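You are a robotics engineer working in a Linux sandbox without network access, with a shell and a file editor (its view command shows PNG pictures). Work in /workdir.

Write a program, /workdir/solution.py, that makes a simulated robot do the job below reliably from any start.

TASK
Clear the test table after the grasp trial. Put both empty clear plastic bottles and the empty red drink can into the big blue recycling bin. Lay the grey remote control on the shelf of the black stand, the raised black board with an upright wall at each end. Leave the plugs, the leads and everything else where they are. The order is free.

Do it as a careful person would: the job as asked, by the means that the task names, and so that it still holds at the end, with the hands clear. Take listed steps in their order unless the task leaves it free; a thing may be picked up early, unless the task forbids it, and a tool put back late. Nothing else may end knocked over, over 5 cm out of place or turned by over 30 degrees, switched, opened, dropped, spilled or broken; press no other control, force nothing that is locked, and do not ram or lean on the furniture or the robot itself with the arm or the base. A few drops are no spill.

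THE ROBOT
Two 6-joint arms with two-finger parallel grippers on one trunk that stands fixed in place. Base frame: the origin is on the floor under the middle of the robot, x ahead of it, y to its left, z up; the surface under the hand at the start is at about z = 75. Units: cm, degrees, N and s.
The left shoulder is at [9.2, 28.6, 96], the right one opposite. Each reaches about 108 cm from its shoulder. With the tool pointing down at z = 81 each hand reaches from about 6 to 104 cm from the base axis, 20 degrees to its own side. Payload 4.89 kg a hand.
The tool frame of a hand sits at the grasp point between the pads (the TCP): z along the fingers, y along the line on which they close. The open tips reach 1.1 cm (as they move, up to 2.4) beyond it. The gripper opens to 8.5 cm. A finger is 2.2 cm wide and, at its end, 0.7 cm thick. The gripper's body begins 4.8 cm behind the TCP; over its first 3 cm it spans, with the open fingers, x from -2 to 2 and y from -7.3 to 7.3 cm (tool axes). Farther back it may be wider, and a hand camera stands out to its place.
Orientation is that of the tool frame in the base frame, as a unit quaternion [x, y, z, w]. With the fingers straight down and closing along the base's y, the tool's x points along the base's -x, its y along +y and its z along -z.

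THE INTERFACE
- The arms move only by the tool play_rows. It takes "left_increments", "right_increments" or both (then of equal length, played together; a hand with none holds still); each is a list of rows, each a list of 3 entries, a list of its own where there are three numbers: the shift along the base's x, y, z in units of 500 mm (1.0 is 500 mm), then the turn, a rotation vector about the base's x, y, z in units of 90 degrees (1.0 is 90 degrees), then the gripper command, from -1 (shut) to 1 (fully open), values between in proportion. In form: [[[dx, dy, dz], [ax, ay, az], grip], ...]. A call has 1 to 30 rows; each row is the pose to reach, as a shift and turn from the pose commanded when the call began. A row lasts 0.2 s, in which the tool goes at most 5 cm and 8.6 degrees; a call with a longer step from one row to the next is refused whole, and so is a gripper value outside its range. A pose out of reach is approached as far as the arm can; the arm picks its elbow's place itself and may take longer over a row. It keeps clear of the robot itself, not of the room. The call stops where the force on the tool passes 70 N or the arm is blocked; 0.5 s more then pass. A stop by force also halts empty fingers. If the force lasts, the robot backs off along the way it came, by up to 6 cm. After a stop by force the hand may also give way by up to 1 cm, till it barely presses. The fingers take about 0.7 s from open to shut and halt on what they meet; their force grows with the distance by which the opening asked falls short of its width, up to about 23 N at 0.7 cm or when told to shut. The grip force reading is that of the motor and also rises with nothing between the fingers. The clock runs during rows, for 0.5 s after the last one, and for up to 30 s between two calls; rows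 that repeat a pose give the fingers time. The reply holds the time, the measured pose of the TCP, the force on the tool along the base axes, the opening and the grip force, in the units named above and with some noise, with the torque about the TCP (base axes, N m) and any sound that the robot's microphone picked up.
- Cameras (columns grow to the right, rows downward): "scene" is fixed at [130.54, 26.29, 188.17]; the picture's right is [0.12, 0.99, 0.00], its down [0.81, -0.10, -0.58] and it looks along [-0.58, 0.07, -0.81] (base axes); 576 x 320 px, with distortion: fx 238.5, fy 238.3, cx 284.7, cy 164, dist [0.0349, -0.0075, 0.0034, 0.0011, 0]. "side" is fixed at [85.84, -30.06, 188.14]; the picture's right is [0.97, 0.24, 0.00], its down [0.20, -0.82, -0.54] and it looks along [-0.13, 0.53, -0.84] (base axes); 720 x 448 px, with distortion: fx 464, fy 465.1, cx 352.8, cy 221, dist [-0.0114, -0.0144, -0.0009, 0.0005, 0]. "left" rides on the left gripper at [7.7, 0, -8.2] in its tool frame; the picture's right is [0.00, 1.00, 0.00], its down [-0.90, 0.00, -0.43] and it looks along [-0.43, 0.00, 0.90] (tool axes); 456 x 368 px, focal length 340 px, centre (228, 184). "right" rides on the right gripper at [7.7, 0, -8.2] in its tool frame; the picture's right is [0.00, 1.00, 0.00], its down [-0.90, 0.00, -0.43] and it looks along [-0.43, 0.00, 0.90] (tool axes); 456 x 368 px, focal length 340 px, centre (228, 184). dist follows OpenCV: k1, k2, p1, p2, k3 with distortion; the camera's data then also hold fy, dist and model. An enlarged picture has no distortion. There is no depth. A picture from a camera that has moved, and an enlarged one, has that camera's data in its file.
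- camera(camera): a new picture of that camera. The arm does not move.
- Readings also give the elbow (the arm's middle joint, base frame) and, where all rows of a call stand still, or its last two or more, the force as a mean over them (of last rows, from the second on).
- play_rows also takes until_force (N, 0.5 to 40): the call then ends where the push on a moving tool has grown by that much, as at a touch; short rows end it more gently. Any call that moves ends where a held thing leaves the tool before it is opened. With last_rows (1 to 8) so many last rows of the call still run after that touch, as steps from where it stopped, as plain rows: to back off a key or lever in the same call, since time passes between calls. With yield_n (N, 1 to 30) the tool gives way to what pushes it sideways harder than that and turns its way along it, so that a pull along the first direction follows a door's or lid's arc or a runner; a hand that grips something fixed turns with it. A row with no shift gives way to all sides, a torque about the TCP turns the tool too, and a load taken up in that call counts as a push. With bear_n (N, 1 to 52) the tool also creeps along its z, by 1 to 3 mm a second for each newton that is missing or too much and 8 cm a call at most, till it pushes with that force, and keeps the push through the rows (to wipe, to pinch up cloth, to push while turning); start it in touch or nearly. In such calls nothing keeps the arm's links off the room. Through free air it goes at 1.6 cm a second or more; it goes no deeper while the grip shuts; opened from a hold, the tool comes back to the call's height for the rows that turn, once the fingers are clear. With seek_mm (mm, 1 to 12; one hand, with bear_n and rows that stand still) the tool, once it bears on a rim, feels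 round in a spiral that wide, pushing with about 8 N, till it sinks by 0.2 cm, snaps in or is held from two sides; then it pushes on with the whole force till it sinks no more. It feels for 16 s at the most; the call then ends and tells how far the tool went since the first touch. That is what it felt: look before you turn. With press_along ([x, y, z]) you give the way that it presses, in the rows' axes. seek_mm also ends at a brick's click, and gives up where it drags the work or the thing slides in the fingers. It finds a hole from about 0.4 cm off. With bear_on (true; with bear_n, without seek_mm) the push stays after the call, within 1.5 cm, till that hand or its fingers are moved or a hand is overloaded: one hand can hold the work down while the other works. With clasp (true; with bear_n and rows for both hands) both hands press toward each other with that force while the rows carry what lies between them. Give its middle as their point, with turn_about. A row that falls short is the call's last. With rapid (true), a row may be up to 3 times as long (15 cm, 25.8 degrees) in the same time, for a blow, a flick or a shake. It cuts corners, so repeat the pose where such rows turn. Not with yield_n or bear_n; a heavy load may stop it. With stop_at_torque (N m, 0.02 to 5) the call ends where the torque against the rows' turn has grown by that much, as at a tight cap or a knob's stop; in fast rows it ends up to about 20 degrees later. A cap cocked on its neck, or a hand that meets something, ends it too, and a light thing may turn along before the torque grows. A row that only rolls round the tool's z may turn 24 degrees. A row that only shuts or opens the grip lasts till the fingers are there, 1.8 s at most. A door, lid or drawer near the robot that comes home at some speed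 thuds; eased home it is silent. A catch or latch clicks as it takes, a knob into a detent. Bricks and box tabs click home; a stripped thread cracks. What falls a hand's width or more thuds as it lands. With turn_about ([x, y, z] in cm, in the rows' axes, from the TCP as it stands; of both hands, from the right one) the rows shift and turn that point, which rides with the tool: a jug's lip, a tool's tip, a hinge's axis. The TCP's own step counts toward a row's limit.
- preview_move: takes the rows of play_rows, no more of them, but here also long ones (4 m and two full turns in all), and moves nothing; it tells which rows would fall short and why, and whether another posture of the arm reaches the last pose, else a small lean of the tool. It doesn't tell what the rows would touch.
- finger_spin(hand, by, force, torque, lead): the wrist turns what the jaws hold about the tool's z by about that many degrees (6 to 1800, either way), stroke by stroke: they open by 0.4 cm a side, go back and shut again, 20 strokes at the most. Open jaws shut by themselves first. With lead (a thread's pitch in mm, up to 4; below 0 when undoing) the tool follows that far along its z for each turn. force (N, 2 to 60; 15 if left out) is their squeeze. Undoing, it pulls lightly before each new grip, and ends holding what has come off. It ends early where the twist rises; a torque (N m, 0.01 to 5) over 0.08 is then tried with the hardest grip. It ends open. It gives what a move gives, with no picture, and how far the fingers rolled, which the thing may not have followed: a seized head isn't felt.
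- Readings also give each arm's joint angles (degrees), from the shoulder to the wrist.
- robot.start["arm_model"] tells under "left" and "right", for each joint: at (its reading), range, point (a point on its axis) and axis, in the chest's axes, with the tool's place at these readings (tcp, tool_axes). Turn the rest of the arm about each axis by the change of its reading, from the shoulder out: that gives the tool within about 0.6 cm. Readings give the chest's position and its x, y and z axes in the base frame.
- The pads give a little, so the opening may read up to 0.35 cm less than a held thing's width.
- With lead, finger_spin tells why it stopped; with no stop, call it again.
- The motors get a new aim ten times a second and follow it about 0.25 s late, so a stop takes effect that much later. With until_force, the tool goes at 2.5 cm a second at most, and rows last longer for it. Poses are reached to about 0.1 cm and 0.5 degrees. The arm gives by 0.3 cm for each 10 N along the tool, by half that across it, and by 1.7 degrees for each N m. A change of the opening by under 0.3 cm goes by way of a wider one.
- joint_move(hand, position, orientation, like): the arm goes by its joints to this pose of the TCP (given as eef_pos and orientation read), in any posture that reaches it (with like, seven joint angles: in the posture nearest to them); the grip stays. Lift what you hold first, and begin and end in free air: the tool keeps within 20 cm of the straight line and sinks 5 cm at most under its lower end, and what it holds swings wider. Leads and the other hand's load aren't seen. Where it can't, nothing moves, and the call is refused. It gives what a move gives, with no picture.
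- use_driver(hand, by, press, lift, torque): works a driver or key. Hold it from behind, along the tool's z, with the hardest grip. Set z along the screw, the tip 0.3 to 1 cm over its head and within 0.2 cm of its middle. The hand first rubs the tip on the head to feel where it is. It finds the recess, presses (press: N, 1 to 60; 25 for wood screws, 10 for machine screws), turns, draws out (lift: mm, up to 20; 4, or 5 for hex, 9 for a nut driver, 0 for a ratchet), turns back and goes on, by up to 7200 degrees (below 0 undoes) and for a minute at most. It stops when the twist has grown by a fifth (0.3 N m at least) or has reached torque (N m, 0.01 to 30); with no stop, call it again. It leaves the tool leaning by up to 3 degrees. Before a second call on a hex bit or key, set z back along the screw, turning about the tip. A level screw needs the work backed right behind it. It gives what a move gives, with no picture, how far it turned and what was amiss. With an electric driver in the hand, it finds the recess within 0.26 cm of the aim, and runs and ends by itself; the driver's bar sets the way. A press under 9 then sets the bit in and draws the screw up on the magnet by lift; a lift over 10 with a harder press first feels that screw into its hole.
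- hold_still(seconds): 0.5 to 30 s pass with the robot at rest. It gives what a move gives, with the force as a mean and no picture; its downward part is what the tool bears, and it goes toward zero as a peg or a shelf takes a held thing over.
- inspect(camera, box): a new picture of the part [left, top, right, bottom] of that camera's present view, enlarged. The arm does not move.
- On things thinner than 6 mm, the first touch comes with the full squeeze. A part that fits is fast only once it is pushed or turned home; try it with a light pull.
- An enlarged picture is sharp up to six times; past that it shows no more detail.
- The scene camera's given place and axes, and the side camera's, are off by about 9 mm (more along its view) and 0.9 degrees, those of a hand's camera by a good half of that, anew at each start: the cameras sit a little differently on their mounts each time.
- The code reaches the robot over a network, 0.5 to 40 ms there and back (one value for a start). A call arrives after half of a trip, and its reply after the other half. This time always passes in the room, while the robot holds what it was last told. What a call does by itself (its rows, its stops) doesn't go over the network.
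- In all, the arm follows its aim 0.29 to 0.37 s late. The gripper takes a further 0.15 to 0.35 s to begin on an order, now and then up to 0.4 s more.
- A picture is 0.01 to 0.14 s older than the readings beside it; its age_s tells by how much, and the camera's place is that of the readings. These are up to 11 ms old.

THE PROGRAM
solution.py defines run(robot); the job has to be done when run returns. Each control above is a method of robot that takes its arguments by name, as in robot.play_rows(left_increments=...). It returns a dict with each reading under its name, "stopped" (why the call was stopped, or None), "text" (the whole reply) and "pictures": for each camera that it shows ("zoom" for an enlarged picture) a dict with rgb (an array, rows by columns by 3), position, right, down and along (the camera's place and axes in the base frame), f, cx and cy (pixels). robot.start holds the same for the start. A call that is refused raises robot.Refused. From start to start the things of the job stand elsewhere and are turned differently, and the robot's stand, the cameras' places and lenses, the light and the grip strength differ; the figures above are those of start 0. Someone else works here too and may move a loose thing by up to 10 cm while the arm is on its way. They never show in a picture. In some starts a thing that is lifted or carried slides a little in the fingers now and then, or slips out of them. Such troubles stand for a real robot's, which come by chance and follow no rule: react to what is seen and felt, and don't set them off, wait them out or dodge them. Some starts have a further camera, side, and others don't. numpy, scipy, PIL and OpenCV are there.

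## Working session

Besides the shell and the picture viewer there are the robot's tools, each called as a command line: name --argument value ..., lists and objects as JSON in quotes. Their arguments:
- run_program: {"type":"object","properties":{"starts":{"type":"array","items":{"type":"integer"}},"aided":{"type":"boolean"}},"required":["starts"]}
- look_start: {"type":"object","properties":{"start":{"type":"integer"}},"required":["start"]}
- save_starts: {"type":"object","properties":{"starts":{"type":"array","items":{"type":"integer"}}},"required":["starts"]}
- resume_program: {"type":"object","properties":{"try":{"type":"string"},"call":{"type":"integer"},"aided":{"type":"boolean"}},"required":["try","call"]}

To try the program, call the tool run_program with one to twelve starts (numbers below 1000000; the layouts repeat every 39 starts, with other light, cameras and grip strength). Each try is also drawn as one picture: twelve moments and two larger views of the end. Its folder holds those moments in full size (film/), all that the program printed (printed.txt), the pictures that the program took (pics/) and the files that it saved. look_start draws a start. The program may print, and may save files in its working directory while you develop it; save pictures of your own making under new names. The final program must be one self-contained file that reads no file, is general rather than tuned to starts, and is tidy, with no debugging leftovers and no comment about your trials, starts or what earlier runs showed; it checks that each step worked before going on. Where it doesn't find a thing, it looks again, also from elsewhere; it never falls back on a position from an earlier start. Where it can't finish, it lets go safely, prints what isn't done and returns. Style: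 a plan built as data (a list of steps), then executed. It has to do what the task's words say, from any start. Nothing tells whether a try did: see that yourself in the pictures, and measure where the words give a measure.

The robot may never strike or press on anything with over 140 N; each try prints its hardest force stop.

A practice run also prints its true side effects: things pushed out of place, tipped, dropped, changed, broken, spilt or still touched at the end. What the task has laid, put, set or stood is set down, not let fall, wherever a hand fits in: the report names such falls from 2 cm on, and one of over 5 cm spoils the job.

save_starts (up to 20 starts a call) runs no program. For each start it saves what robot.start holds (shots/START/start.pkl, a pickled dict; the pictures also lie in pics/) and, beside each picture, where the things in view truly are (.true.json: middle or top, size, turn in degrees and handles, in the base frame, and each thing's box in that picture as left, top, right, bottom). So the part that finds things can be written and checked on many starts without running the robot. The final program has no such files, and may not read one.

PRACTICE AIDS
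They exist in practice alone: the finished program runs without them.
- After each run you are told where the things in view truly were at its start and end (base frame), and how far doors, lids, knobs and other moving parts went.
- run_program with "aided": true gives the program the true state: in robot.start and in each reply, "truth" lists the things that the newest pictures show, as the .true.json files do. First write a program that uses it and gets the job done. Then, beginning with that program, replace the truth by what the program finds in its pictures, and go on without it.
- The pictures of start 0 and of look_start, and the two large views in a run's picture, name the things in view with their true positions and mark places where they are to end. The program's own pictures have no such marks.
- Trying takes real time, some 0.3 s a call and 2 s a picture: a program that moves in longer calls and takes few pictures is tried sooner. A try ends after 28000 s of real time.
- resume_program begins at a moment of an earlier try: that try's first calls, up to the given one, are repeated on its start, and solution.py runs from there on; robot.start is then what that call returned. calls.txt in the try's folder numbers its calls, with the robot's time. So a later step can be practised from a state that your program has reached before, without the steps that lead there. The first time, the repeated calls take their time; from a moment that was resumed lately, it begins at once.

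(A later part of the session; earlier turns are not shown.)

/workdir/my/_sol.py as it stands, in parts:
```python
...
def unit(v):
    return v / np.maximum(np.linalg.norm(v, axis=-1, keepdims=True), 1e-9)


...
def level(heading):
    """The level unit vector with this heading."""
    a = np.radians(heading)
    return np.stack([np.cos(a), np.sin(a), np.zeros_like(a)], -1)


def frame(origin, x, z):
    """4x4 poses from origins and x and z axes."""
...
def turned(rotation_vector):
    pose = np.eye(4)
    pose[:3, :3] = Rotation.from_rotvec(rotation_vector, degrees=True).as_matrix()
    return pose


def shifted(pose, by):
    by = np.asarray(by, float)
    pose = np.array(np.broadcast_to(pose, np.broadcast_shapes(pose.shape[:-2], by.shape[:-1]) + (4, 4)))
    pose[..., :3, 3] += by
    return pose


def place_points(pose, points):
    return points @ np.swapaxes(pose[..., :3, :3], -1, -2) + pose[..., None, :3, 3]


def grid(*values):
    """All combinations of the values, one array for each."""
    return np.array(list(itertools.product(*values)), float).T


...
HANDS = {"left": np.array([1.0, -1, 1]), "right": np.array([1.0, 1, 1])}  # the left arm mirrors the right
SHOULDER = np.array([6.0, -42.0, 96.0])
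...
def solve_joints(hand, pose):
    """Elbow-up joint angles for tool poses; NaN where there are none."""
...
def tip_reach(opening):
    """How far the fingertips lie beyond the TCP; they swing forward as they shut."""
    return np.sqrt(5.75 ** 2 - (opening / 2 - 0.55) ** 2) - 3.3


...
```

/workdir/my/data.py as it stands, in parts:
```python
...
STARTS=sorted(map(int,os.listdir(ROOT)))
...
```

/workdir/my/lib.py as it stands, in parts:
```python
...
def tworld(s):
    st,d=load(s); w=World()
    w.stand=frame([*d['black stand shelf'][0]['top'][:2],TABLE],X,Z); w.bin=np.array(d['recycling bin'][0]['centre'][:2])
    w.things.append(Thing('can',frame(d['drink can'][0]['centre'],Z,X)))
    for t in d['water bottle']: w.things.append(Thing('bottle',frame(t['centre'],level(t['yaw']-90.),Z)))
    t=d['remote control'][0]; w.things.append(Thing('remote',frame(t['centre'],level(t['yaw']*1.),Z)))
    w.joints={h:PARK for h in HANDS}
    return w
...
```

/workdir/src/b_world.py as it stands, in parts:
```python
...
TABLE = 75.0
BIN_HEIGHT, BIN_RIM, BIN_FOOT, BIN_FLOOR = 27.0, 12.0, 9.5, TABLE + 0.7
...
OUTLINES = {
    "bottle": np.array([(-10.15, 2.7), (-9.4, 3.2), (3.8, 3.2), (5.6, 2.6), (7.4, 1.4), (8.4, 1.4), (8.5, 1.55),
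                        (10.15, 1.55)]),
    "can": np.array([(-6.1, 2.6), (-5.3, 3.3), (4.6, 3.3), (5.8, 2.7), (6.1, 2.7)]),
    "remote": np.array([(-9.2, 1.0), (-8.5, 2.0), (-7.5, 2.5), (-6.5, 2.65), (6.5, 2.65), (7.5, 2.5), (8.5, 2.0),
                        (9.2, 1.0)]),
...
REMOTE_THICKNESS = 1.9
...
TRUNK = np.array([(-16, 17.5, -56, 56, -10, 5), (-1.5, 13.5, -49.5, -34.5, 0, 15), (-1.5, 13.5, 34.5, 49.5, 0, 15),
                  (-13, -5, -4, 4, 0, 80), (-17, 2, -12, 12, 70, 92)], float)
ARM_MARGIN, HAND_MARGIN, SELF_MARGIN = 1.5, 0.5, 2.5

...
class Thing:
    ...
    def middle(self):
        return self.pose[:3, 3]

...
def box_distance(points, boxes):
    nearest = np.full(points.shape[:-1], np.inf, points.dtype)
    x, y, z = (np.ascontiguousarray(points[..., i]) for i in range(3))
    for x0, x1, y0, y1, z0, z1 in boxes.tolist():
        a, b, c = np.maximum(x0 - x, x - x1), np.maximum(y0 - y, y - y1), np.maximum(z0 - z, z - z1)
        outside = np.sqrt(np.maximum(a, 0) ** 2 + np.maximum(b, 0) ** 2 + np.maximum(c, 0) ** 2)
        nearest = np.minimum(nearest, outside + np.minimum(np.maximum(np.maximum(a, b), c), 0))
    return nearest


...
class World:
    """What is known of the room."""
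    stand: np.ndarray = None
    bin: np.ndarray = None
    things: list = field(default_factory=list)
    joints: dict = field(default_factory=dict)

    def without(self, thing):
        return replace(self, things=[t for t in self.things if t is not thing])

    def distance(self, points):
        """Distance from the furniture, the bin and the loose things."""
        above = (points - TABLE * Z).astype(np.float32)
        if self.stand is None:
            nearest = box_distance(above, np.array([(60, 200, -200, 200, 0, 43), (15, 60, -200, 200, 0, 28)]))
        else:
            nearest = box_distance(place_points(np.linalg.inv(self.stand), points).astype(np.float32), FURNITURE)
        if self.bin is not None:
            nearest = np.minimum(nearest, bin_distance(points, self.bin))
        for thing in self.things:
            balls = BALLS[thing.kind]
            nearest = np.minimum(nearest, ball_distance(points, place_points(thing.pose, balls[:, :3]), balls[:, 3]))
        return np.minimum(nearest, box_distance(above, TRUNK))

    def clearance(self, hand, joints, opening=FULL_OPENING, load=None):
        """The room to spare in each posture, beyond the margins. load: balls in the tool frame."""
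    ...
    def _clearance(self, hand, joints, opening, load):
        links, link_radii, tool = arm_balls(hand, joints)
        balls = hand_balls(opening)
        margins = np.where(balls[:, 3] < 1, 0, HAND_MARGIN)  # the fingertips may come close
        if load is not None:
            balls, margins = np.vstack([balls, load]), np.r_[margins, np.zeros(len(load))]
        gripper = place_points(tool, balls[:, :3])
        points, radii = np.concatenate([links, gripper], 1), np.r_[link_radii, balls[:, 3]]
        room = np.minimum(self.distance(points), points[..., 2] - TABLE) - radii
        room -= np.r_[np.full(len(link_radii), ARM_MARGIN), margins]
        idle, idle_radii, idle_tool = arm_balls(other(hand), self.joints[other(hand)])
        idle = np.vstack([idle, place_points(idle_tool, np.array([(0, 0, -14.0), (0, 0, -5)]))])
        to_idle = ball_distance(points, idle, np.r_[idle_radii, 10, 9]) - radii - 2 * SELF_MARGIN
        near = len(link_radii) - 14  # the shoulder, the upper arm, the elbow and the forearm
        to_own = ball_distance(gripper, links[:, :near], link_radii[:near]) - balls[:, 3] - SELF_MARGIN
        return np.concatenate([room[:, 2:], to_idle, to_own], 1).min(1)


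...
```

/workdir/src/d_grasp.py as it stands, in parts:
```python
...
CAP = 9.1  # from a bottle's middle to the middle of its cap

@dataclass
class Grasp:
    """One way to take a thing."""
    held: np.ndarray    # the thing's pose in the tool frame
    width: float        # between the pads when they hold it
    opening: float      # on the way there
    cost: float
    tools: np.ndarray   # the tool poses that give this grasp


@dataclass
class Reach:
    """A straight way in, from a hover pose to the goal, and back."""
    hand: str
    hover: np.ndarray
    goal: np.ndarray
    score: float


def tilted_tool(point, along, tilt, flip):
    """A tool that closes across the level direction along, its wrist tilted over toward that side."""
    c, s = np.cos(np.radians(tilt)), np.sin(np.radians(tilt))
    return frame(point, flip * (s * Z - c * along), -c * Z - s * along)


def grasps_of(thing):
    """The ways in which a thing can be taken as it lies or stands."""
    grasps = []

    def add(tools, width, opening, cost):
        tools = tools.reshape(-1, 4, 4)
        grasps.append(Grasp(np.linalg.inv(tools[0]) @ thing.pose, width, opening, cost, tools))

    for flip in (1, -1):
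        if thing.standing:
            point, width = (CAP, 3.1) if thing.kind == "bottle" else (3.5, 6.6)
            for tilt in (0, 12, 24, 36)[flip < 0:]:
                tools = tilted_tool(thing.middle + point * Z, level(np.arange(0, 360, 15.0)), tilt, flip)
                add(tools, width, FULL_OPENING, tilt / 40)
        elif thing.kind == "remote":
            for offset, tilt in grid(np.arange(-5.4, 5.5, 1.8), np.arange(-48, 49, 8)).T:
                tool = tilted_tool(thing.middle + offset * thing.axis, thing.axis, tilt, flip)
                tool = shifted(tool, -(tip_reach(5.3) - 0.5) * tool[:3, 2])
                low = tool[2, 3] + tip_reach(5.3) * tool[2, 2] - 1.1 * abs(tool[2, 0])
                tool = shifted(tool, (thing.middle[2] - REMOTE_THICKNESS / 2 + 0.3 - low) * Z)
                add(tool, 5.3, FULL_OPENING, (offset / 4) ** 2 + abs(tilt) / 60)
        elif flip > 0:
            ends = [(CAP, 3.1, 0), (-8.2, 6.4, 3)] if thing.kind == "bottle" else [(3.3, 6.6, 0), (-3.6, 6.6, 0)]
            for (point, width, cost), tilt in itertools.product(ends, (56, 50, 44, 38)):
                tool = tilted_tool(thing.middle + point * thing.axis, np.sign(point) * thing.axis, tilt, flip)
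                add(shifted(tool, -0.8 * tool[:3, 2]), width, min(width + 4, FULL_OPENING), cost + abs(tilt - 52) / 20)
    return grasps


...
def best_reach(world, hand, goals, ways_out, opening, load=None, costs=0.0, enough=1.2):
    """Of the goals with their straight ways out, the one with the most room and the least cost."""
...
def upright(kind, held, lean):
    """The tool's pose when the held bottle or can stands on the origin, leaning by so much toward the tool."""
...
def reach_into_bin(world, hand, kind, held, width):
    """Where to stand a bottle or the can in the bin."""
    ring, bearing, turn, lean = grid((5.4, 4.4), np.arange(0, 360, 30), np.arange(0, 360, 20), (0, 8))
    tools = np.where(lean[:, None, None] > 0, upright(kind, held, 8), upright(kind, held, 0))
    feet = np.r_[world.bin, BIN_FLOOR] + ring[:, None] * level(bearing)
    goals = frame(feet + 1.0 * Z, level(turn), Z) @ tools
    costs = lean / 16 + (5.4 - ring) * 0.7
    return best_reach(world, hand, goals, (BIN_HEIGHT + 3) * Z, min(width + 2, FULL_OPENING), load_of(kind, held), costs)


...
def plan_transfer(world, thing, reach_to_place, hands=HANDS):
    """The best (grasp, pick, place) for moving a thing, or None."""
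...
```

```bash
cd /workdir/src; python3 - <<'E'
s=open('b_world.py').read()
s=s.replace('''        return np.minimum(nearest, box_distance(above, TRUNK))
''','''        return nearest
''')
s=s.replace('''        above = (points - TABLE * Z).astype(np.float32)
        if self.stand is None:
            nearest = box_distance(above, np.array([(60, 200, -200, 200, 0, 43), (15, 60, -200, 200, 0, 28)]))
''','''        if self.stand is None:
            nearest = box_distance(points - TABLE * Z, UNSEEN)
''')
s=s.replace('''ARM_MARGIN, HAND''','''UNSEEN = np.array([(60, 200, -200, 200, 0, 43), (25, 60, -200, 200, 0, 15)], float)  # before the stand is found
PARKED = np.array([-5, -25, 60, 35, 90, 0.0])
ARM_MARGIN, HAND''')
s=s.replace("joints: dict = field(default_factory=dict)","joints: dict = field(default_factory=lambda: dict.fromkeys(HANDS, PARKED))")
s=s.replace('''        return np.concatenate([room[:, 2:], to_idle, to_own], 1).min(1)''','''        to_trunk = box_distance((points[:, 6:] - TABLE * Z).astype(np.float32), TRUNK) - radii[6:] - SELF_MARGIN
        return np.concatenate([room, to_idle, to_own, to_trunk], 1).min(1)''')
open('b_world.py','w').write(s)
s=open('d_grasp.py').read()
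s=s.replace('''        elif flip > 0:
            ends = [(CAP, 3.1, 0), (-8.2, 6.4, 3)] if thing.kind == "bottle" else [(3.3, 6.6, 0), (-3.6, 6.6, 0)]
            for (point, width, cost), tilt in itertools.product(ends, (56, 50, 44, 38)):''','''        else:
            ends = [(CAP, 3.1, 0), (-8.2, 6.4, 4)] if thing.kind == "bottle" else [(3.3, 6.6, 0), (-3.6, 6.6, 0)]
            for (point, width, cost), tilt in itertools.product(ends, (56, 50, 44, 38, 30, 20)):''')
s=s.replace('''    ring, bearing, turn, lean = grid((5.4, 4.4), np.arange(0, 360, 30), np.arange(0, 360, 20), (0, 8))
    tools = np.where(lean[:, None, None] > 0, upright(kind, held, 8), upright(kind, held, 0))
''','''    leans = np.array([0, 8, 20, 35])
    ring, bearing, turn, which = grid((5.3, 4.4, 3.5), np.arange(0, 360, 20), np.arange(0, 360, 20), range(len(leans)))
    tools, lean = np.array([upright(kind, held, a) for a in leans])[which.astype(int)], leans[which.astype(int)]
''')
s=s.replace("costs = lean / 16 + (5.4 - ring) * 0.7","costs = lean / 16 + 2 * (lean > 10) + (5.3 - ring) * 0.5")
s+='''

@dataclass
class Swing:
    """A pull with the shut fingertips that swings one end of the remote toward the robot."""
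    reach: Reach
    stroke: np.ndarray
    outcome: np.ndarray  # the remote's likely pose after it


def plan_swing(world, remote, toward):
    """How to hook the far side of the remote near one end and draw that end toward this shoulder."""
    away = np.cross(Z, remote.axis)
    away *= np.sign(away @ (remote.middle - toward))
    turn, tilt, low, along = grid(np.arange(-75, 76, 15), (15, 25, 33, 40, 46), (0.5, 0.8), (6.0, 7.3))
    lean = level(np.degrees(np.arctan2(-away[1], -away[0])) + turn)
    finger = np.array([(x, y, tip_reach(0) - back) for x in (-1.1, 1.1) for y in (-0.7, 0.7) for back in np.arange(0, 3, 0.1)])
    options = []
    for end, flip, hand in itertools.product((1, -1), (1, -1), HANDS):
        tools = tilted_tool(np.zeros(3), lean, tilt[:, None], flip)
        points = place_points(tools, finger)
        rise = low - points[..., 2].min(1)
        nearest = np.where(points[..., 2] + rise[:, None] < REMOTE_THICKNESS, points @ away, np.inf).min(1)
        sideways = OUTLINES["remote"][:, 1].max() + 0.55 - nearest
        tip = end * along - tip_reach(0) * tools[:, :3, 2] @ remote.axis
        goals = shifted(tools, remote.middle + np.outer(tip, remote.axis) + np.outer(sideways, away)
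                        + np.outer(rise - REMOTE_THICKNESS / 2, Z))
        pivot = remote.middle - 6 * end * remote.axis
        spin = turned(42 * np.cross(away, end * remote.axis))
        outcome = shifted(spin @ shifted(remote.pose, -pivot), pivot)
        stroke = (outcome - remote.pose)[:3] @ (6.5 * end, 0, 0, 1) - 0.55 * away
        costs = abs(turn) / 45 + tilt / 60 + 2 * low + along / 2
        for share in (0.5, 1):
            after = solve_joints(hand, shifted(goals, share * stroke))
            raised = solve_joints(hand, shifted(goals, share * stroke + 6 * Z))
            fits = np.minimum(*(world.without(remote).clearance(hand, q, 0) for q in (after, raised))) > 0.2
            costs = np.where(fits, costs, np.inf)
        ways_out = 7 * unit(Z - 0.3 * tools[:, :3, 2] * (1, 1, 0))
        reach = best_reach(world.without(remote), hand, goals, ways_out, 0, costs=costs)
        if reach:
            gain = np.linalg.norm(remote.middle - toward) - np.linalg.norm(place_points(outcome, np.array([[6.0 * end, 0, 0]])) - toward)
            options.append((reach.score + gain / 2, Swing(reach, stroke, outcome)))
    return max(options, key=lambda option: option[0])[1] if options else None


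def plan_job(world, thing):
    """A transfer that brings the thing to its place, else a swing that prepares one, else None."""
    if thing.kind != "remote":
        return plan_transfer(world, thing, reach_into_bin)
    transfer = plan_transfer(world, thing, reach_onto_shelf)
    if transfer and transfer[1].score - transfer[0].cost > -0.3:
        return transfer
    shoulders = [SHOULDER * mirror for mirror in HANDS.values()]
    toward = min(shoulders, key=lambda s: max(np.linalg.norm(s - thing.middle), np.linalg.norm(s - world.stand[:3, 3]) - 8))
    swing = plan_swing(world, thing, toward)
    if swing and plan_transfer(world.without(thing), Thing("remote", swing.outcome), reach_onto_shelf):
        return swing
    return transfer


LANE = 32.0  # the bin is carried along the table's near edge, with its middle at this x


def bin_route(start, end):
    """Corners of the bin's way from one spot to another."""
    corners = [start, np.array([LANE, start[1]]), np.array([LANE, end[1]]), end]
    return corners if abs(end[1] - start[1]) > 6 else [start, end]


def plan_bin_move(world, spot):
    """The Reach for pinching the bin's rim and carrying it to this spot, or None."""
    route = bin_route(world.bin, spot)
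    stations = np.concatenate([np.linspace(a, b, int(np.linalg.norm(b - a) / 4) + 2) for a, b in zip(route, route[1:])])
    outside = replace(world, things=[t for t in world.things if not world.in_bin(t)])
    ring = np.concatenate([(BIN_FOOT + 0.6 + 2 * h / BIN_HEIGHT) * level(np.arange(0, 360, 10.0)) + (TABLE + h) * Z for h in (1, 10, 26)])
    rooms = [replace(outside, bin=None).distance(ring + np.r_[station, 0]).min() for station in stations]
    if min(rooms) < min(1.0, rooms[0] - 0.1, rooms[-1] - 0.1) or rooms[-1] < 0:
        return None
    bearing, flip = grid(np.arange(0, 360, 15), (1, -1))
    down = unit(-Z - 0.08 * level(bearing))
    tools = frame(np.r_[world.bin, TABLE + BIN_HEIGHT - 0.8] + (BIN_RIM - 0.55) * level(bearing),
                  flip[:, None] * level(bearing + 90), down)
    best = None
    for hand in HANDS:
        moved = [shifted(tools, np.r_[station - world.bin, 0]) for station in stations]
        joints = np.array([solve_joints(hand, poses) for poses in moved + [shifted(moved[-1], 7 * Z)]])
        room = np.min([replace(outside, bin=station).clearance(hand, q, 5)
                       for station, q in zip([*stations, spot], joints)], 0)
        smooth = np.abs(np.diff(joints, axis=0)).max((0, 2)) < 40
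        costs = np.where(smooth & (room > 0), np.maximum(1 - room, 0) + np.abs(np.cos(np.radians(bearing))) / 2, np.inf)
        reach = best_reach(outside, hand, tools, 7 * Z, 5, costs=costs)
        if reach and (best is None or reach.score > best.score):
            best = reach
    return best


def find_bin_spot(world, things):
    """A spot for the bin that lets the first of these things be dealt with, and as many of the others as can be."""
    best, most = None, 0
    for shift in sorted(np.arange(-48, 49, 6), key=abs):
        spot = np.array([LANE, world.bin[1] + shift])
        if abs(shift) < 10 or not plan_bin_move(world, spot):
            continue
        trial, count = world.with_bin_at(spot), 0
        for thing in things:
            if plan_job(trial, thing):
                count += 1
            elif count == 0:
                break
            trial = trial.without(thing)
        if count > most:
            best, most = spot, count
        if most == len(things):
            break
    return best
'''
open('d_grasp.py','w').write(s)
s=open('b_world.py').read()
s=s.replace('''    def distance(self, points):''','''    def in_bin(self, thing):
        return np.linalg.norm(thing.middle[:2] - self.bin) < BIN_FOOT

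    def with_bin_at(self, spot):
        by = np.r_[spot - self.bin, 0]
        things = [Thing(t.kind, shifted(t.pose, by)) if self.in_bin(t) else t for t in self.things]
        return replace(self, bin=spot, things=things)

    def distance(self, points):''')
open('b_world.py','w').write(s)
E
cd ../my; sed -i 's/    w.joints={h:PARK for h in HANDS}//' lib.py; cat > t3.py <<'E'
from lib import *
import time,sys
def desc(p):
    if not p: return '   --   '
    if isinstance(p,Swing): return f'swing {p.reach.hand[0]} t{np.degrees(np.arccos(-p.reach.goal[2,2])):.0f} {p.reach.score:.1f} el{solve_joints(p.reach.hand,p.reach.goal)[2]:.0f}'
    g,a,b=p; tilt=np.degrees(np.arccos(-a.goal[2,2])); off=(np.linalg.inv(g.held))[0,3]
    lean=np.degrees(np.arcsin(abs((b.goal@g.held)[2,0])))
    return f'{a.hand[0]} t{tilt:2.0f} o{off:.0f} l{90-lean:.0f} {a.score:.1f} {b.score:.1f}'
for s in ([int(a) for a in sys.argv[1:]] or STARTS):
    w=tworld(s); out=[]; t=time.time(); todo=list(w.things); home=w.bin
    while todo:
        th=todo[0]; p=plan_job(w,th)
        if not p:
            spot=find_bin_spot(w,todo)
            if spot is not None:
                out.append(f'BIN {plan_bin_move(w,spot).hand[0]} {w.bin[1]:.0f}>{spot[1]:.0f}'); w=w.with_bin_at(spot); continue
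        out.append(desc(p))
        if isinstance(p,Swing): th.pose=p.outcome; continue
        if p: th.pose=shifted(p[2].goal@p[0].held,-Z)
        else: w=w.without(th)
        todo.pop(0)
    if w.bin is not home: out.append('back '+str(bool(plan_bin_move(w,home))))
    print(s,' | '.join(out),round(time.time()-t),flush=True)
E
export OMP_NUM_THREADS=1 OPENBLAS_NUM_THREADS=1
python3 -c "import lib"; (timeout 560 python3 t3.py 0 1 3 4 5 6 7 8 9 10 11 12 13 14 15 16 17 18 > /tmp/o1 2>&1 &  sleep 2; timeout 560 python3 t3.py 19 20 21 22 23 24 25 26 27 28 29 30 31 32 33 34 36 37 38 > /tmp/o2 2>&1; wait); cat /tmp/o1 /tmp/o2
```

```text
/workdir/my/t3.py:7: RuntimeWarning: invalid value encountered in arcsin
  lean=np.degrees(np.arcsin(abs((b.goal@g.held)[2,0])))
0 l t24 o3 lnan 2.1 1.8 | r t30 o9 l20 2.2 -3.8 | l t44 o10 l0 2.2 1.7 | BIN l 29>41 | swing l t46 -4.7 el27 | l t40 o5 l90 2.1 2.2 | back True 18
1 r t12 o4 lnan 2.4 1.8 | r t44 o10 l8 2.0 0.8 | r t44 o10 l0 2.2 2.3 | swing r t40 -3.6 el25 | r t32 o3 l90 2.2 2.1 16
3 l t24 o3 lnan 2.4 1.8 | r t44 o10 l8 2.0 0.8 | r t44 o10 l0 2.2 2.2 | swing r t25 -3.4 el29 | r t24 o-1 l90 2.3 1.9 9
4 r t12 o4 lnan 2.4 1.8 | r t30 o9 l8 2.3 0.9 | r t44 o10 l0 2.2 2.1 | swing r t25 -3.4 el42 | r t32 o-3 l90 2.2 2.1 10
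5 l t12 o3 lnan 2.4 1.8 | r t44 o10 l8 2.0 0.7 | r t44 o10 l0 2.2 2.3 | swing r t33 -3.5 el27 | r t24 o-1 l90 2.3 1.9 11
6 BIN l 28>-2 | l t12 o3 lnan 2.2 1.8 | l t44 o10 l8 2.0 0.8 | l t44 o10 l0 2.2 2.3 | swing l t25 -4.0 el26 | l t16 o-0 l90 2.4 2.4 | back True 27
7 l t36 o3 l8 2.2 0.9 | r t30 o9 l20 1.9 -3.8 | l t44 o10 l0 2.2 1.7 | BIN l 28>46 | swing l t40 -6.0 el13 | l t24 o-2 l90 1.1 2.4 | back True 13
8 l t12 o3 lnan 2.4 1.8 | r t30 o9 l8 2.3 1.0 | r t50 o10 l0 2.2 0.8 | r t40 o3 l90 1.0 2.3 10
9 BIN r 28>-8 | l t12 o4 lnan 2.3 1.8 | l t30 o9 l8 2.4 1.0 | r t38 o10 l0 2.3 1.2 | swing l t25 -4.1 el24 | l t24 o-2 l90 2.3 2.4 | back True 55
10 r t12 o3 lnan 2.4 1.8 | r t30 o9 l8 2.3 0.9 | r t56 o10 l0 2.2 1.9 | r t24 o1 l90 2.3 2.4 8
11 l t12 o4 lnan 2.4 1.8 | r t20 o9 l20 2.3 -3.5 |    --    | swing r t40 -5.4 el57 | r t32 o4 l90 0.3 2.3 76
12 r t12 o3 lnan 2.4 1.8 | r t44 o10 l8 2.0 0.8 | r t44 o10 l0 2.2 2.3 | swing r t40 -3.5 el23 | r t24 o1 l90 2.3 2.4 11
13 l t24 o3 lnan 2.4 1.8 | r t44 o10 l8 2.0 1.0 | r t50 o10 l0 2.2 0.6 | swing r t25 -3.4 el44 | r t32 o3 l90 2.2 2.1 13
14 l t12 o3 lnan 2.3 1.8 | r t30 o9 l8 2.3 1.0 |    --    | swing r t25 -3.4 el36 | r t24 o-1 l90 2.3 1.9 67
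15 r t12 o3 lnan 2.4 1.8 | BIN r -25>-7 | r t30 o9 l8 2.3 0.9 | r t50 o10 l0 2.2 1.2 | swing r t33 -3.5 el34 | r t24 o-1 l90 2.3 1.9 | back False 26
16 BIN l 30>0 | l t12 o3 lnan 2.4 1.8 | l t44 o10 l8 2.0 0.9 | l t44 o10 l0 2.2 2.3 | swing l t40 -4.2 el16 | l t24 o1 l90 2.3 2.4 | back True 26
17 l t12 o3 lnan 2.2 1.8 | l t44 o10 l8 2.0 0.8 | l t44 o10 l0 2.2 2.3 | swing l t46 -4.9 el16 | l t24 o2 l90 2.3 2.4 10
18 l t12 o3 lnan 2.3 1.8 | r t30 o9 l8 2.3 1.0 |    --    | r t24 o-1 l90 2.4 1.9 61
/workdir/my/t3.py:7: RuntimeWarning: invalid value encountered in arcsin
  lean=np.degrees(np.arcsin(abs((b.goal@g.held)[2,0])))
19 l t12 o3 lnan 2.3 1.8 | r t44 o10 l8 2.0 0.7 | r t44 o10 l0 2.2 2.3 | swing r t25 -3.4 el34 | r t24 o-1 l90 2.3 1.9 14
20 l t12 o4 lnan 2.4 1.8 | r t30 o9 l8 2.3 1.0 |    --    | r t24 o-1 l90 2.4 1.9 62
21 r t12 o4 lnan 2.4 1.8 | BIN r -49>-79 | r t38 o10 l0 0.7 1.7 | r t50 o10 l0 2.2 1.2 | swing r t25 -3.4 el36 | r t 8 o0 l90 2.3 2.4 | back True 19
22 l t12 o4 lnan 2.4 1.8 | r t44 o10 l8 2.0 0.7 | r t44 o10 l0 2.2 2.3 | r t24 o-1 l90 2.3 2.4 10
23 l t12 o3 lnan 2.4 1.8 | r t30 o9 l8 2.3 1.0 |    --    | r t32 o-3 l90 2.2 2.1 65
24 r t12 o4 lnan 2.4 1.8 | r t44 o10 l8 2.0 0.8 | r t44 o10 l0 2.2 2.3 | swing r t25 -3.4 el22 | r t24 o1 l90 2.3 1.9 10
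25 r t12 o4 lnan 2.4 1.8 | r t44 o10 l8 2.0 0.8 | r t44 o10 l0 2.2 2.3 | swing r t25 -3.4 el33 | r t24 o1 l90 2.3 1.9 13
26 l t12 o4 lnan 2.4 1.8 | r t30 o9 l8 2.3 1.0 |    --    | swing r t25 -3.4 el42 | r t32 o3 l90 2.2 2.1 74
27 r t12 o4 lnan 2.4 1.8 | BIN r -58>-88 | r t30 o9 l8 2.4 1.0 | r t50 o10 l0 2.3 1.1 | r t40 o3 l90 0.6 2.3 | back True 12
28 l t12 o3 lnan 2.4 1.8 | r t30 o9 l8 2.3 1.0 | r t50 o10 l0 2.2 0.8 | r t48 o1 l90 1.6 1.5 11
29 l t12 o3 lnan 2.4 1.8 | r t30 o9 l8 2.3 1.0 |    --    | swing r t40 -3.6 el24 | r t24 o1 l90 2.3 1.9 71
30 r t12 o4 lnan 2.4 1.8 | BIN r -58>-88 | r t30 o9 l8 2.4 0.9 | r t44 o10 l0 2.1 2.0 | r t24 o2 l90 2.3 2.4 | back True 12
31 l t12 o4 lnan 2.4 1.8 | r t30 o9 l8 2.3 1.0 |    --    | r t48 o-1 l90 1.7 2.1 67
32 l t12 o4 lnan 2.4 1.8 | r t44 o10 l8 2.0 1.0 | r t44 o10 l0 2.2 1.2 | r t24 o-1 l90 2.3 1.9 8
33 l t 0 o4 l0 1.0 -0.3 | l t30 o9 l8 2.4 0.9 | l t50 o10 l0 2.2 -0.0 | swing l t46 -4.1 el18 | l t24 o1 l90 1.0 2.4 10
34 l t12 o3 lnan 2.4 1.8 | r t44 o10 l8 2.0 0.7 | r t44 o10 l0 2.2 2.3 | r t40 o1 l90 1.7 2.1 7
36 l t12 o3 lnan 2.1 1.8 | l t44 o10 l8 2.0 0.8 | l t44 o10 l0 2.2 2.3 | swing l t33 -3.8 el22 | l t24 o1 l90 2.4 2.4 8
37 r t12 o4 lnan 2.4 1.8 | r t20 o9 l20 2.3 -3.4 |    --    | swing r t25 -3.4 el37 | r t40 o3 l90 2.0 2.3 55
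```

```bash
cd /workdir; ls; ls src my runs; wc -l src/*; cat src/a_kin.py src/b_world.py
```

```text
my
pics
runs
shots
solution.py
src
start0
my:
_sol.py
data.py
lib.py
m.png
m_scene.png
m_side.png
mont.py
sweep.png
sweep.py
sweep2.py
t1.py
t2.py
t3.py
t4.py
top.png
top.py
wire.png
wire.py

runs:
003_start21
004_start4

src:
a_kin.py
b_world.py
c_body.py
d_grasp.py
z_probe.py
  150 src/a_kin.py
  218 src/b_world.py
   86 src/c_body.py
  259 src/d_grasp.py
   41 src/z_probe.py
  754 total
import itertools
from dataclasses import dataclass, field, replace

import cv2
import numpy as np
from scipy.optimize import least_squares, minimize
from scipy.spatial.transform import Rotation

# ---------------------------------------------------------------- geometry (cm, degrees, N)

X, Y, Z = np.eye(3)


def unit(v):
    return v / np.maximum(np.linalg.norm(v, axis=-1, keepdims=True), 1e-9)


def dot(a, b):
    return (a * b).sum(-1)


def level(heading):
    """The level unit vector with this heading."""
    a = np.radians(heading)
    return np.stack([np.cos(a), np.sin(a), np.zeros_like(a)], -1)


def frame(origin, x, z):
    """4x4 poses from origins and x and z axes."""
    origin, x, z = np.broadcast_arrays(np.asarray(origin, float), x, z)
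    pose = np.zeros(origin.shape[:-1] + (4, 4))
    pose[..., :3, :] = np.stack([x, np.cross(z, x), z, origin], -1)
    pose[..., 3, 3] = 1
    return pose


def turned(rotation_vector):
    pose = np.eye(4)
    pose[:3, :3] = Rotation.from_rotvec(rotation_vector, degrees=True).as_matrix()
    return pose


def shifted(pose, by):
    by = np.asarray(by, float)
    pose = np.array(np.broadcast_to(pose, np.broadcast_shapes(pose.shape[:-2], by.shape[:-1]) + (4, 4)))
    pose[..., :3, 3] += by
    return pose


def place_points(pose, points):
    return points @ np.swapaxes(pose[..., :3, :3], -1, -2) + pose[..., None, :3, 3]


def grid(*values):
    """All combinations of the values, one array for each."""
    return np.array(list(itertools.product(*values)), float).T


# ---------------------------------------------------------------- the arms

HANDS = {"left": np.array([1.0, -1, 1]), "right": np.array([1.0, 1, 1])}  # the left arm mirrors the right
SHOULDER = np.array([6.0, -42.0, 96.0])
UPPER_ARM, FOREARM, SIDE_STEP, WRIST_STEP, TOOL_LENGTH = 42.5, 39.2, 13.4, 10.0, 24.2
JOINT_LOW = np.array([-120, -70, 7, -60, 22, -170.0])
JOINT_HIGH = np.array([120, 108, 160, 215, 158, 170.0])
FULL_OPENING = 8.5


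def other(hand):
    return "left" if hand == "right" else "right"


def arm_chain(hand, joints):
    """The joint centres, the axis of the pitch joints and the tool's pose."""
    pan, lift, bend, pitch, swing, roll = (np.radians(joints[..., i, None]) for i in range(6))
    out = np.cos(pan) * X + np.sin(pan) * Y
    side = np.cross(Z, out)
    elbow = SHOULDER + UPPER_ARM * (np.sin(lift) * out + np.cos(lift) * Z)
    wrist = elbow + FOREARM * (np.sin(lift + bend) * out + np.cos(lift + bend) * Z)
    dip = lift + bend - pitch
    link = np.cos(dip) * out - np.sin(dip) * Z
    knuckle = wrist + SIDE_STEP * side + WRIST_STEP * link
    z = np.cos(swing) * side - np.sin(swing) * (np.sin(dip) * out + np.cos(dip) * Z)
    x = -np.cos(roll) * link - np.sin(roll) * np.cross(z, link)
    m = HANDS[hand]
    tool = frame((knuckle + TOOL_LENGTH * z) * m, x * m, z * m)
    return (SHOULDER + 0 * elbow) * m, elbow * m, wrist * m, knuckle * m, side * m, tool


def tool_pose(hand, joints):
    return arm_chain(hand, joints)[-1]


def solve_joints(hand, pose):
    """Elbow-up joint angles for tool poses; NaN where there are none."""
    x, z, tcp = (pose[..., :3, i] * HANDS[hand] for i in (0, 2, 3))
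    knuckle = tcp - TOOL_LENGTH * z - SHOULDER
    with np.errstate(invalid="ignore", divide="ignore"):
        pan = np.arctan2(knuckle[..., 1], knuckle[..., 0]) - np.arcsin(
            SIDE_STEP / np.hypot(knuckle[..., 0], knuckle[..., 1]))
        out = level(np.degrees(pan))
        swing = np.arccos(dot(z, np.cross(Z, out)))
        dip = np.arctan2(-dot(z, out), -z[..., 2])
        link = np.cos(dip)[..., None] * out - np.sin(dip)[..., None] * Z
        wrist = knuckle - WRIST_STEP * link
        reach, rise = dot(wrist, out), wrist[..., 2]
        bend = np.arccos((reach ** 2 + rise ** 2 - UPPER_ARM ** 2 - FOREARM ** 2) / (2 * UPPER_ARM * FOREARM))
        lift = np.arctan2(reach, rise) - np.arctan2(FOREARM * np.sin(bend), UPPER_ARM + FOREARM * np.cos(bend))
        roll = np.arctan2(-dot(x, np.cross(z, link)), -dot(x, link))
    joints = np.degrees(np.stack([pan, lift, bend, lift + bend - dip, swing, roll], -1))
    return np.where(allowed(joints)[..., None], joints, np.nan)


def allowed(joints):
    """Within the joints' ranges and away from the postures in which the arm cannot follow a path."""
    lift, bend, pitch = (np.radians(joints[..., i]) for i in (1, 2, 3))
    ahead = UPPER_ARM * np.sin(lift) + FOREARM * np.sin(lift + bend) + WRIST_STEP * np.cos(lift + bend - pitch)
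    return ((joints >= JOINT_LOW) & (joints <= JOINT_HIGH)).all(-1) & (ahead > 8)


def tip_reach(opening):
    """How far the fingertips lie beyond the TCP; they swing forward as they shut."""
    return np.sqrt(5.75 ** 2 - (opening / 2 - 0.55) ** 2) - 3.3


def hand_balls(opening):
    """Balls (x, y, z, radius) in the tool frame that cover the gripper and its camera."""
    half, tip = opening / 2, tip_reach(opening)
    balls = [(0, 0, -17.5, 4.2), (0, 0, -14, 4.2), (0, 0, -11, 4.2), (0, 0, -8.8, 3.9), (0, 0, -6.8, 2.2),
             (8.3, 0, -9.4, 2.2), (5.5, 0, -11, 1.4)]
    for s in (-1, 1):
        balls += [(-4.6, s, -8.2, 1.7), (-4.6, s, -11, 1.7), (0, s * 3.2, -7, 2.2),
                  (0, s * (4.6 + 0.1 * opening), -7 + 0.25 * (FULL_OPENING - opening), 2.0),
                  (0, s * (half + 1.6), tip - 5.4, 1.7)]
        balls += [(x, s * (half + 0.35), tip - back, 0.45) for x in (-0.7, 0.7) for back in (0.4, 1.6, 3)]
    return np.array(balls)


def arm_balls(hand, joints):
    """Centres and radii of balls that cover the arm's links, and the tool's pose."""
    shoulder, elbow, wrist, knuckle, side, tool = arm_chain(hand, joints)
    links = [(shoulder + 9 * side, shoulder + 15.8 * side, 6.0, 2),
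             (shoulder + 13.8 * side, elbow + 13.8 * side, 5.2, 13),
             (elbow + 2.7 * side, elbow + 14.7 * side, 5.8, 4),
             (elbow + 0.7 * side, wrist + 0.7 * side, 4.1, 11),
             (wrist - 1.3 * side, wrist + 12.7 * side, 4.2, 5),
             (wrist + SIDE_STEP * side, knuckle, 4.3, 4),
             (knuckle - 2 * tool[..., :3, 2], knuckle + 3 * tool[..., :3, 2], 4.2, 2)]
    centres = [a[..., None, :] + np.linspace(0, 1, n)[:, None] * (b - a)[..., None, :] for a, b, _, n in links]
    return np.concatenate(centres, -2), np.concatenate([[r] * n for _, _, r, n in links]), tool


# ---------------------------------------------------------------- the things and the room

TABLE = 75.0
BIN_HEIGHT, BIN_RIM, BIN_FOOT, BIN_FLOOR = 27.0, 12.0, 9.5, TABLE + 0.7
SHELF_HEIGHT, SHELF_LENGTH, SHELF_WIDTH, WALL_HEIGHT = 25.6, 51.6, 30.0, 40.6

# A thing's frame lies in its middle, with x along its length (toward the cap or the lid).
# Outlines give the radius, or the remote's half width, along x.
OUTLINES = {
    "bottle": np.array([(-10.15, 2.7), (-9.4, 3.2), (3.8, 3.2), (5.6, 2.6), (7.4, 1.4), (8.4, 1.4), (8.5, 1.55),
                        (10.15, 1.55)]),
    "can": np.array([(-6.1, 2.6), (-5.3, 3.3), (4.6, 3.3), (5.8, 2.7), (6.1, 2.7)]),
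    "remote": np.array([(-9.2, 1.0), (-8.5, 2.0), (-7.5, 2.5), (-6.5, 2.65), (6.5, 2.65), (7.5, 2.5), (8.5, 2.0),
                        (9.2, 1.0)]),
}
REMOTE_THICKNESS = 1.9
BALLS = {
    "bottle": np.array([(x, 0, 0, 3.3) for x in (-7.2, -4.5, -2, 0.5, 3.2)] + [(6.5, 0, 0, 2.1), (8.9, 0, 0, 1.6)]),
    "can": np.array([(x, 0, 0, 3.4) for x in (-3, -1, 1, 3)]),
    "remote": np.array([(x, y, 0, 1.05) for x in np.linspace(-8.1, 8.1, 7) for y in (-1.6, 1.6)]),
}

# Boxes (x from, to, y from, to, height from, to) to keep out of, measured from the foot of the stand's middle.
FURNITURE = np.array([
    (-27.1, -25.7, -15.2, 15.2, 0, 40.8),   # the stand's near wall
    (25.7, 27.1, -15.2, 15.2, 0, 40.8),     # its far wall
    (-27, 27, -15.2, 15.2, 0, 25.6),        # its shelf and what is under it
    (-27, 27, -21, -15, 0, 2),              # its base plate
    (-8, 27, -22, -15, 0, 10),              # the leads that hang out of it
    (-21, 100, -126, -68, 35, 41),          # the raised desk
    (-8, 30, -130, -73, 0, 41),             # its struts
    (5, 20, -74, -65, 20, 42),              # the leads that hang from it
    (-46, 15, -131, -71, 0, 10),            # the rails and the box under it
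    (-47, -31, -128, -102, 0, 20),          # the stop button
    (26, 41, -59, -43, 0, 100),             # the pole
    (24, 35, -82, -22, 0, 5),               # its rail
    (31, 80, -50, 0, 0, 40),                # the computer
    (-52.5, -46, -47, -33.5, 0, 3),         # the two junction boxes
    (-52.5, -46, -71.5, -58, 0, 3),
    (-52.5, -39, 33, 54, 0, 10),            # the toys and the turntable
    (-35, 12, 32, 82, 0, 8),
    (-42, -6, 49, 82, 0, 6),
    (-18, -4, 60, 74, 0, 36),
], float)
# The robot's own plate, shoulders and mast, in the base frame (heights from the table).
TRUNK = np.array([(-16, 17.5, -56, 56, -10, 5), (-1.5, 13.5, -49.5, -34.5, 0, 15), (-1.5, 13.5, 34.5, 49.5, 0, 15),
                  (-13, -5, -4, 4, 0, 80), (-17, 2, -12, 12, 70, 92)], float)
UNSEEN = np.array([(60, 200, -200, 200, 0, 43), (25, 60, -200, 200, 0, 15)], float)  # before the stand is found
PARKED = np.array([-5, -25, 60, 35, 90, 0.0])
ARM_MARGIN, HAND_MARGIN, SELF_MARGIN = 1.5, 0.5, 2.5


@dataclass(eq=False)
class Thing:
    kind: str
    pose: np.ndarray

    @property
    def middle(self):
        return self.pose[:3, 3]

    @property
    def axis(self):
        return self.pose[:3, 0]

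    @property
    def standing(self):
        return abs(self.axis[2]) > 0.7


def box_distance(points, boxes):
    nearest = np.full(points.shape[:-1], np.inf, points.dtype)
    x, y, z = (np.ascontiguousarray(points[..., i]) for i in range(3))
    for x0, x1, y0, y1, z0, z1 in boxes.tolist():
        a, b, c = np.maximum(x0 - x, x - x1), np.maximum(y0 - y, y - y1), np.maximum(z0 - z, z - z1)
        outside = np.sqrt(np.maximum(a, 0) ** 2 + np.maximum(b, 0) ** 2 + np.maximum(c, 0) ** 2)
        nearest = np.minimum(nearest, outside + np.minimum(np.maximum(np.maximum(a, b), c), 0))
    return nearest


def ball_distance(points, centres, radii):
    squares = dot(points, points)[..., None] - 2 * points @ np.swapaxes(centres, -1, -2)
    return (np.sqrt(np.maximum(squares + dot(centres, centres)[..., None, :], 0)) - radii).min(-1)


def bin_distance(points, spot):
    """Distance from the wall of the bin that stands at this spot."""
    radius, height = np.hypot(points[..., 0] - spot[0], points[..., 1] - spot[1]), points[..., 2] - TABLE
    on_wall = np.clip(height, 0, BIN_HEIGHT - 0.3)
    wall = BIN_FOOT + 0.4 + (BIN_RIM - BIN_FOOT - 0.8) * on_wall / BIN_HEIGHT
    return np.hypot(radius - wall, height - on_wall) - 0.45


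@dataclass
class World:
    """What is known of the room."""
    stand: np.ndarray = None
    bin: np.ndarray = None
    things: list = field(default_factory=list)
    joints: dict = field(default_factory=lambda: dict.fromkeys(HANDS, PARKED))

    def without(self, thing):
        return replace(self, things=[t for t in self.things if t is not thing])

    def in_bin(self, thing):
        return np.linalg.norm(thing.middle[:2] - self.bin) < BIN_FOOT

    def with_bin_at(self, spot):
        by = np.r_[spot - self.bin, 0]
        things = [Thing(t.kind, shifted(t.pose, by)) if self.in_bin(t) else t for t in self.things]
        return replace(self, bin=spot, things=things)

    def distance(self, points):
        """Distance from the furniture, the bin and the loose things."""
        if self.stand is None:
            nearest = box_distance(points - TABLE * Z, UNSEEN)
        else:
            nearest = box_distance(place_points(np.linalg.inv(self.stand), points).astype(np.float32), FURNITURE)
        if self.bin is not None:
            nearest = np.minimum(nearest, bin_distance(points, self.bin))
        for thing in self.things:
            balls = BALLS[thing.kind]
            nearest = np.minimum(nearest, ball_distance(points, place_points(thing.pose, balls[:, :3]), balls[:, 3]))
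        return nearest

    def clearance(self, hand, joints, opening=FULL_OPENING, load=None):
        """The room to spare in each posture, beyond the margins. load: balls in the tool frame."""
        joints = np.asarray(joints, float)
        spare = np.full(joints.shape[:-1], -99.0)
        valid = allowed(joints)
        if valid.any():
            parts = np.array_split(joints[valid], valid.sum() // 400 + 1)
            spare[valid] = np.concatenate([self._clearance(hand, part, opening, load) for part in parts])
        return spare

    def _clearance(self, hand, joints, opening, load):
        links, link_radii, tool = arm_balls(hand, joints)
        balls = hand_balls(opening)
        margins = np.where(balls[:, 3] < 1, 0, HAND_MARGIN)  # the fingertips may come close
        if load is not None:
            balls, margins = np.vstack([balls, load]), np.r_[margins, np.zeros(len(load))]
        gripper = place_points(tool, balls[:, :3])
        points, radii = np.concatenate([links, gripper], 1), np.r_[link_radii, balls[:, 3]]
        room = np.minimum(self.distance(points), points[..., 2] - TABLE) - radii
        room -= np.r_[np.full(len(link_radii), ARM_MARGIN), margins]
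        idle, idle_radii, idle_tool = arm_balls(other(hand), self.joints[other(hand)])
        idle = np.vstack([idle, place_points(idle_tool, np.array([(0, 0, -14.0), (0, 0, -5)]))])
        to_idle = ball_distance(points, idle, np.r_[idle_radii, 10, 9]) - radii - 2 * SELF_MARGIN
        near = len(link_radii) - 14  # the shoulder, the upper arm, the elbow and the forearm
        to_own = ball_distance(gripper, links[:, :near], link_radii[:near]) - balls[:, 3] - SELF_MARGIN
        to_trunk = box_distance((points[:, 6:] - TABLE * Z).astype(np.float32), TRUNK) - radii[6:] - SELF_MARGIN
        return np.concatenate([room, to_idle, to_own, to_trunk], 1).min(1)


# ---------------------------------------------------------------- paths

SWEEP = np.array([1.5, 1.5, 1.0, 0.6, 0.5, 0.3])  # cm that the hand or its load moves for a degree of each joint


def joint_line(a, b, step=1.5):
    return np.linspace(a, b, int(np.linalg.norm((b - a) * SWEEP) / step) + 2)


def find_path(start, goal, clearance, rng):
    """Joint waypoints from start to goal with room to spare all along, or None."""
    ends = clearance(np.array([start, goal]))
    if ends[1] < -0.5:
        return None
    for margin in (4.0, 2.0, 0.5):
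        def free(a, b):
            line = joint_line(a, b)
            # the wanted margin fades toward ends that have less
            ramps = [end - 0.3 + 0.15 * np.maximum(np.linalg.norm((line - q) * SWEEP, axis=1) - 3, 0)
                     for end, q in zip(ends, (start, goal))]
            return (clearance(line) >= np.minimum(margin, np.minimum(*ramps))).all()

        path = [start, goal] if free(start, goal) else grow_trees(start, goal, free, rng)
        if path:
            return shorten(path, free, rng)
    return None


def grow_trees(start, goal, free, rng):
    """Random trees from both ends, until they meet."""
    trees = [[[start]], [[goal]]]
    for turn in range(250):
        grown, facing = trees[turn % 2], trees[1 - turn % 2]
        aim = start + rng.random() * (goal - start) + rng.normal(0, 10 + turn / 6, 6) - (0, 12, 0, 0, 0, 0)
        aim = np.clip(aim, JOINT_LOW, JOINT_HIGH)
        branch = min(grown, key=lambda b: np.linalg.norm((b[-1] - aim) * SWEEP))
        node = branch[-1] + (aim - branch[-1]) * min(1, 25 / np.linalg.norm((aim - branch[-1]) * SWEEP))
        if free(branch[-1], node):
            grown.append(branch + [node])
            mate = min(facing, key=lambda b: np.linalg.norm((b[-1] - node) * SWEEP))
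            if free(node, mate[-1]):
                path = grown[-1] + mate[::-1]
                return path[::-1] if turn % 2 else path
    return None


def shorten(path, free, rng):
    """Drops the waypoints that are not needed and draws the others toward the straight line."""
    for _ in range(12):
        i = 1
        while i < len(path) - 1:
            before, here, after = path[i - 1:i + 2]
            if free(before, after):
                del path[i]
                continue
            lengths = [np.linalg.norm((q - here) * SWEEP) for q in (before, after)]
            straight = before + (after - before) * lengths[0] / sum(lengths)
            nearer = here + (straight - here) * rng.random(6) * 0.7
            if free(before, nearer) and free(nearer, after):
                path[i] = nearer
            i += 1
    return path
```

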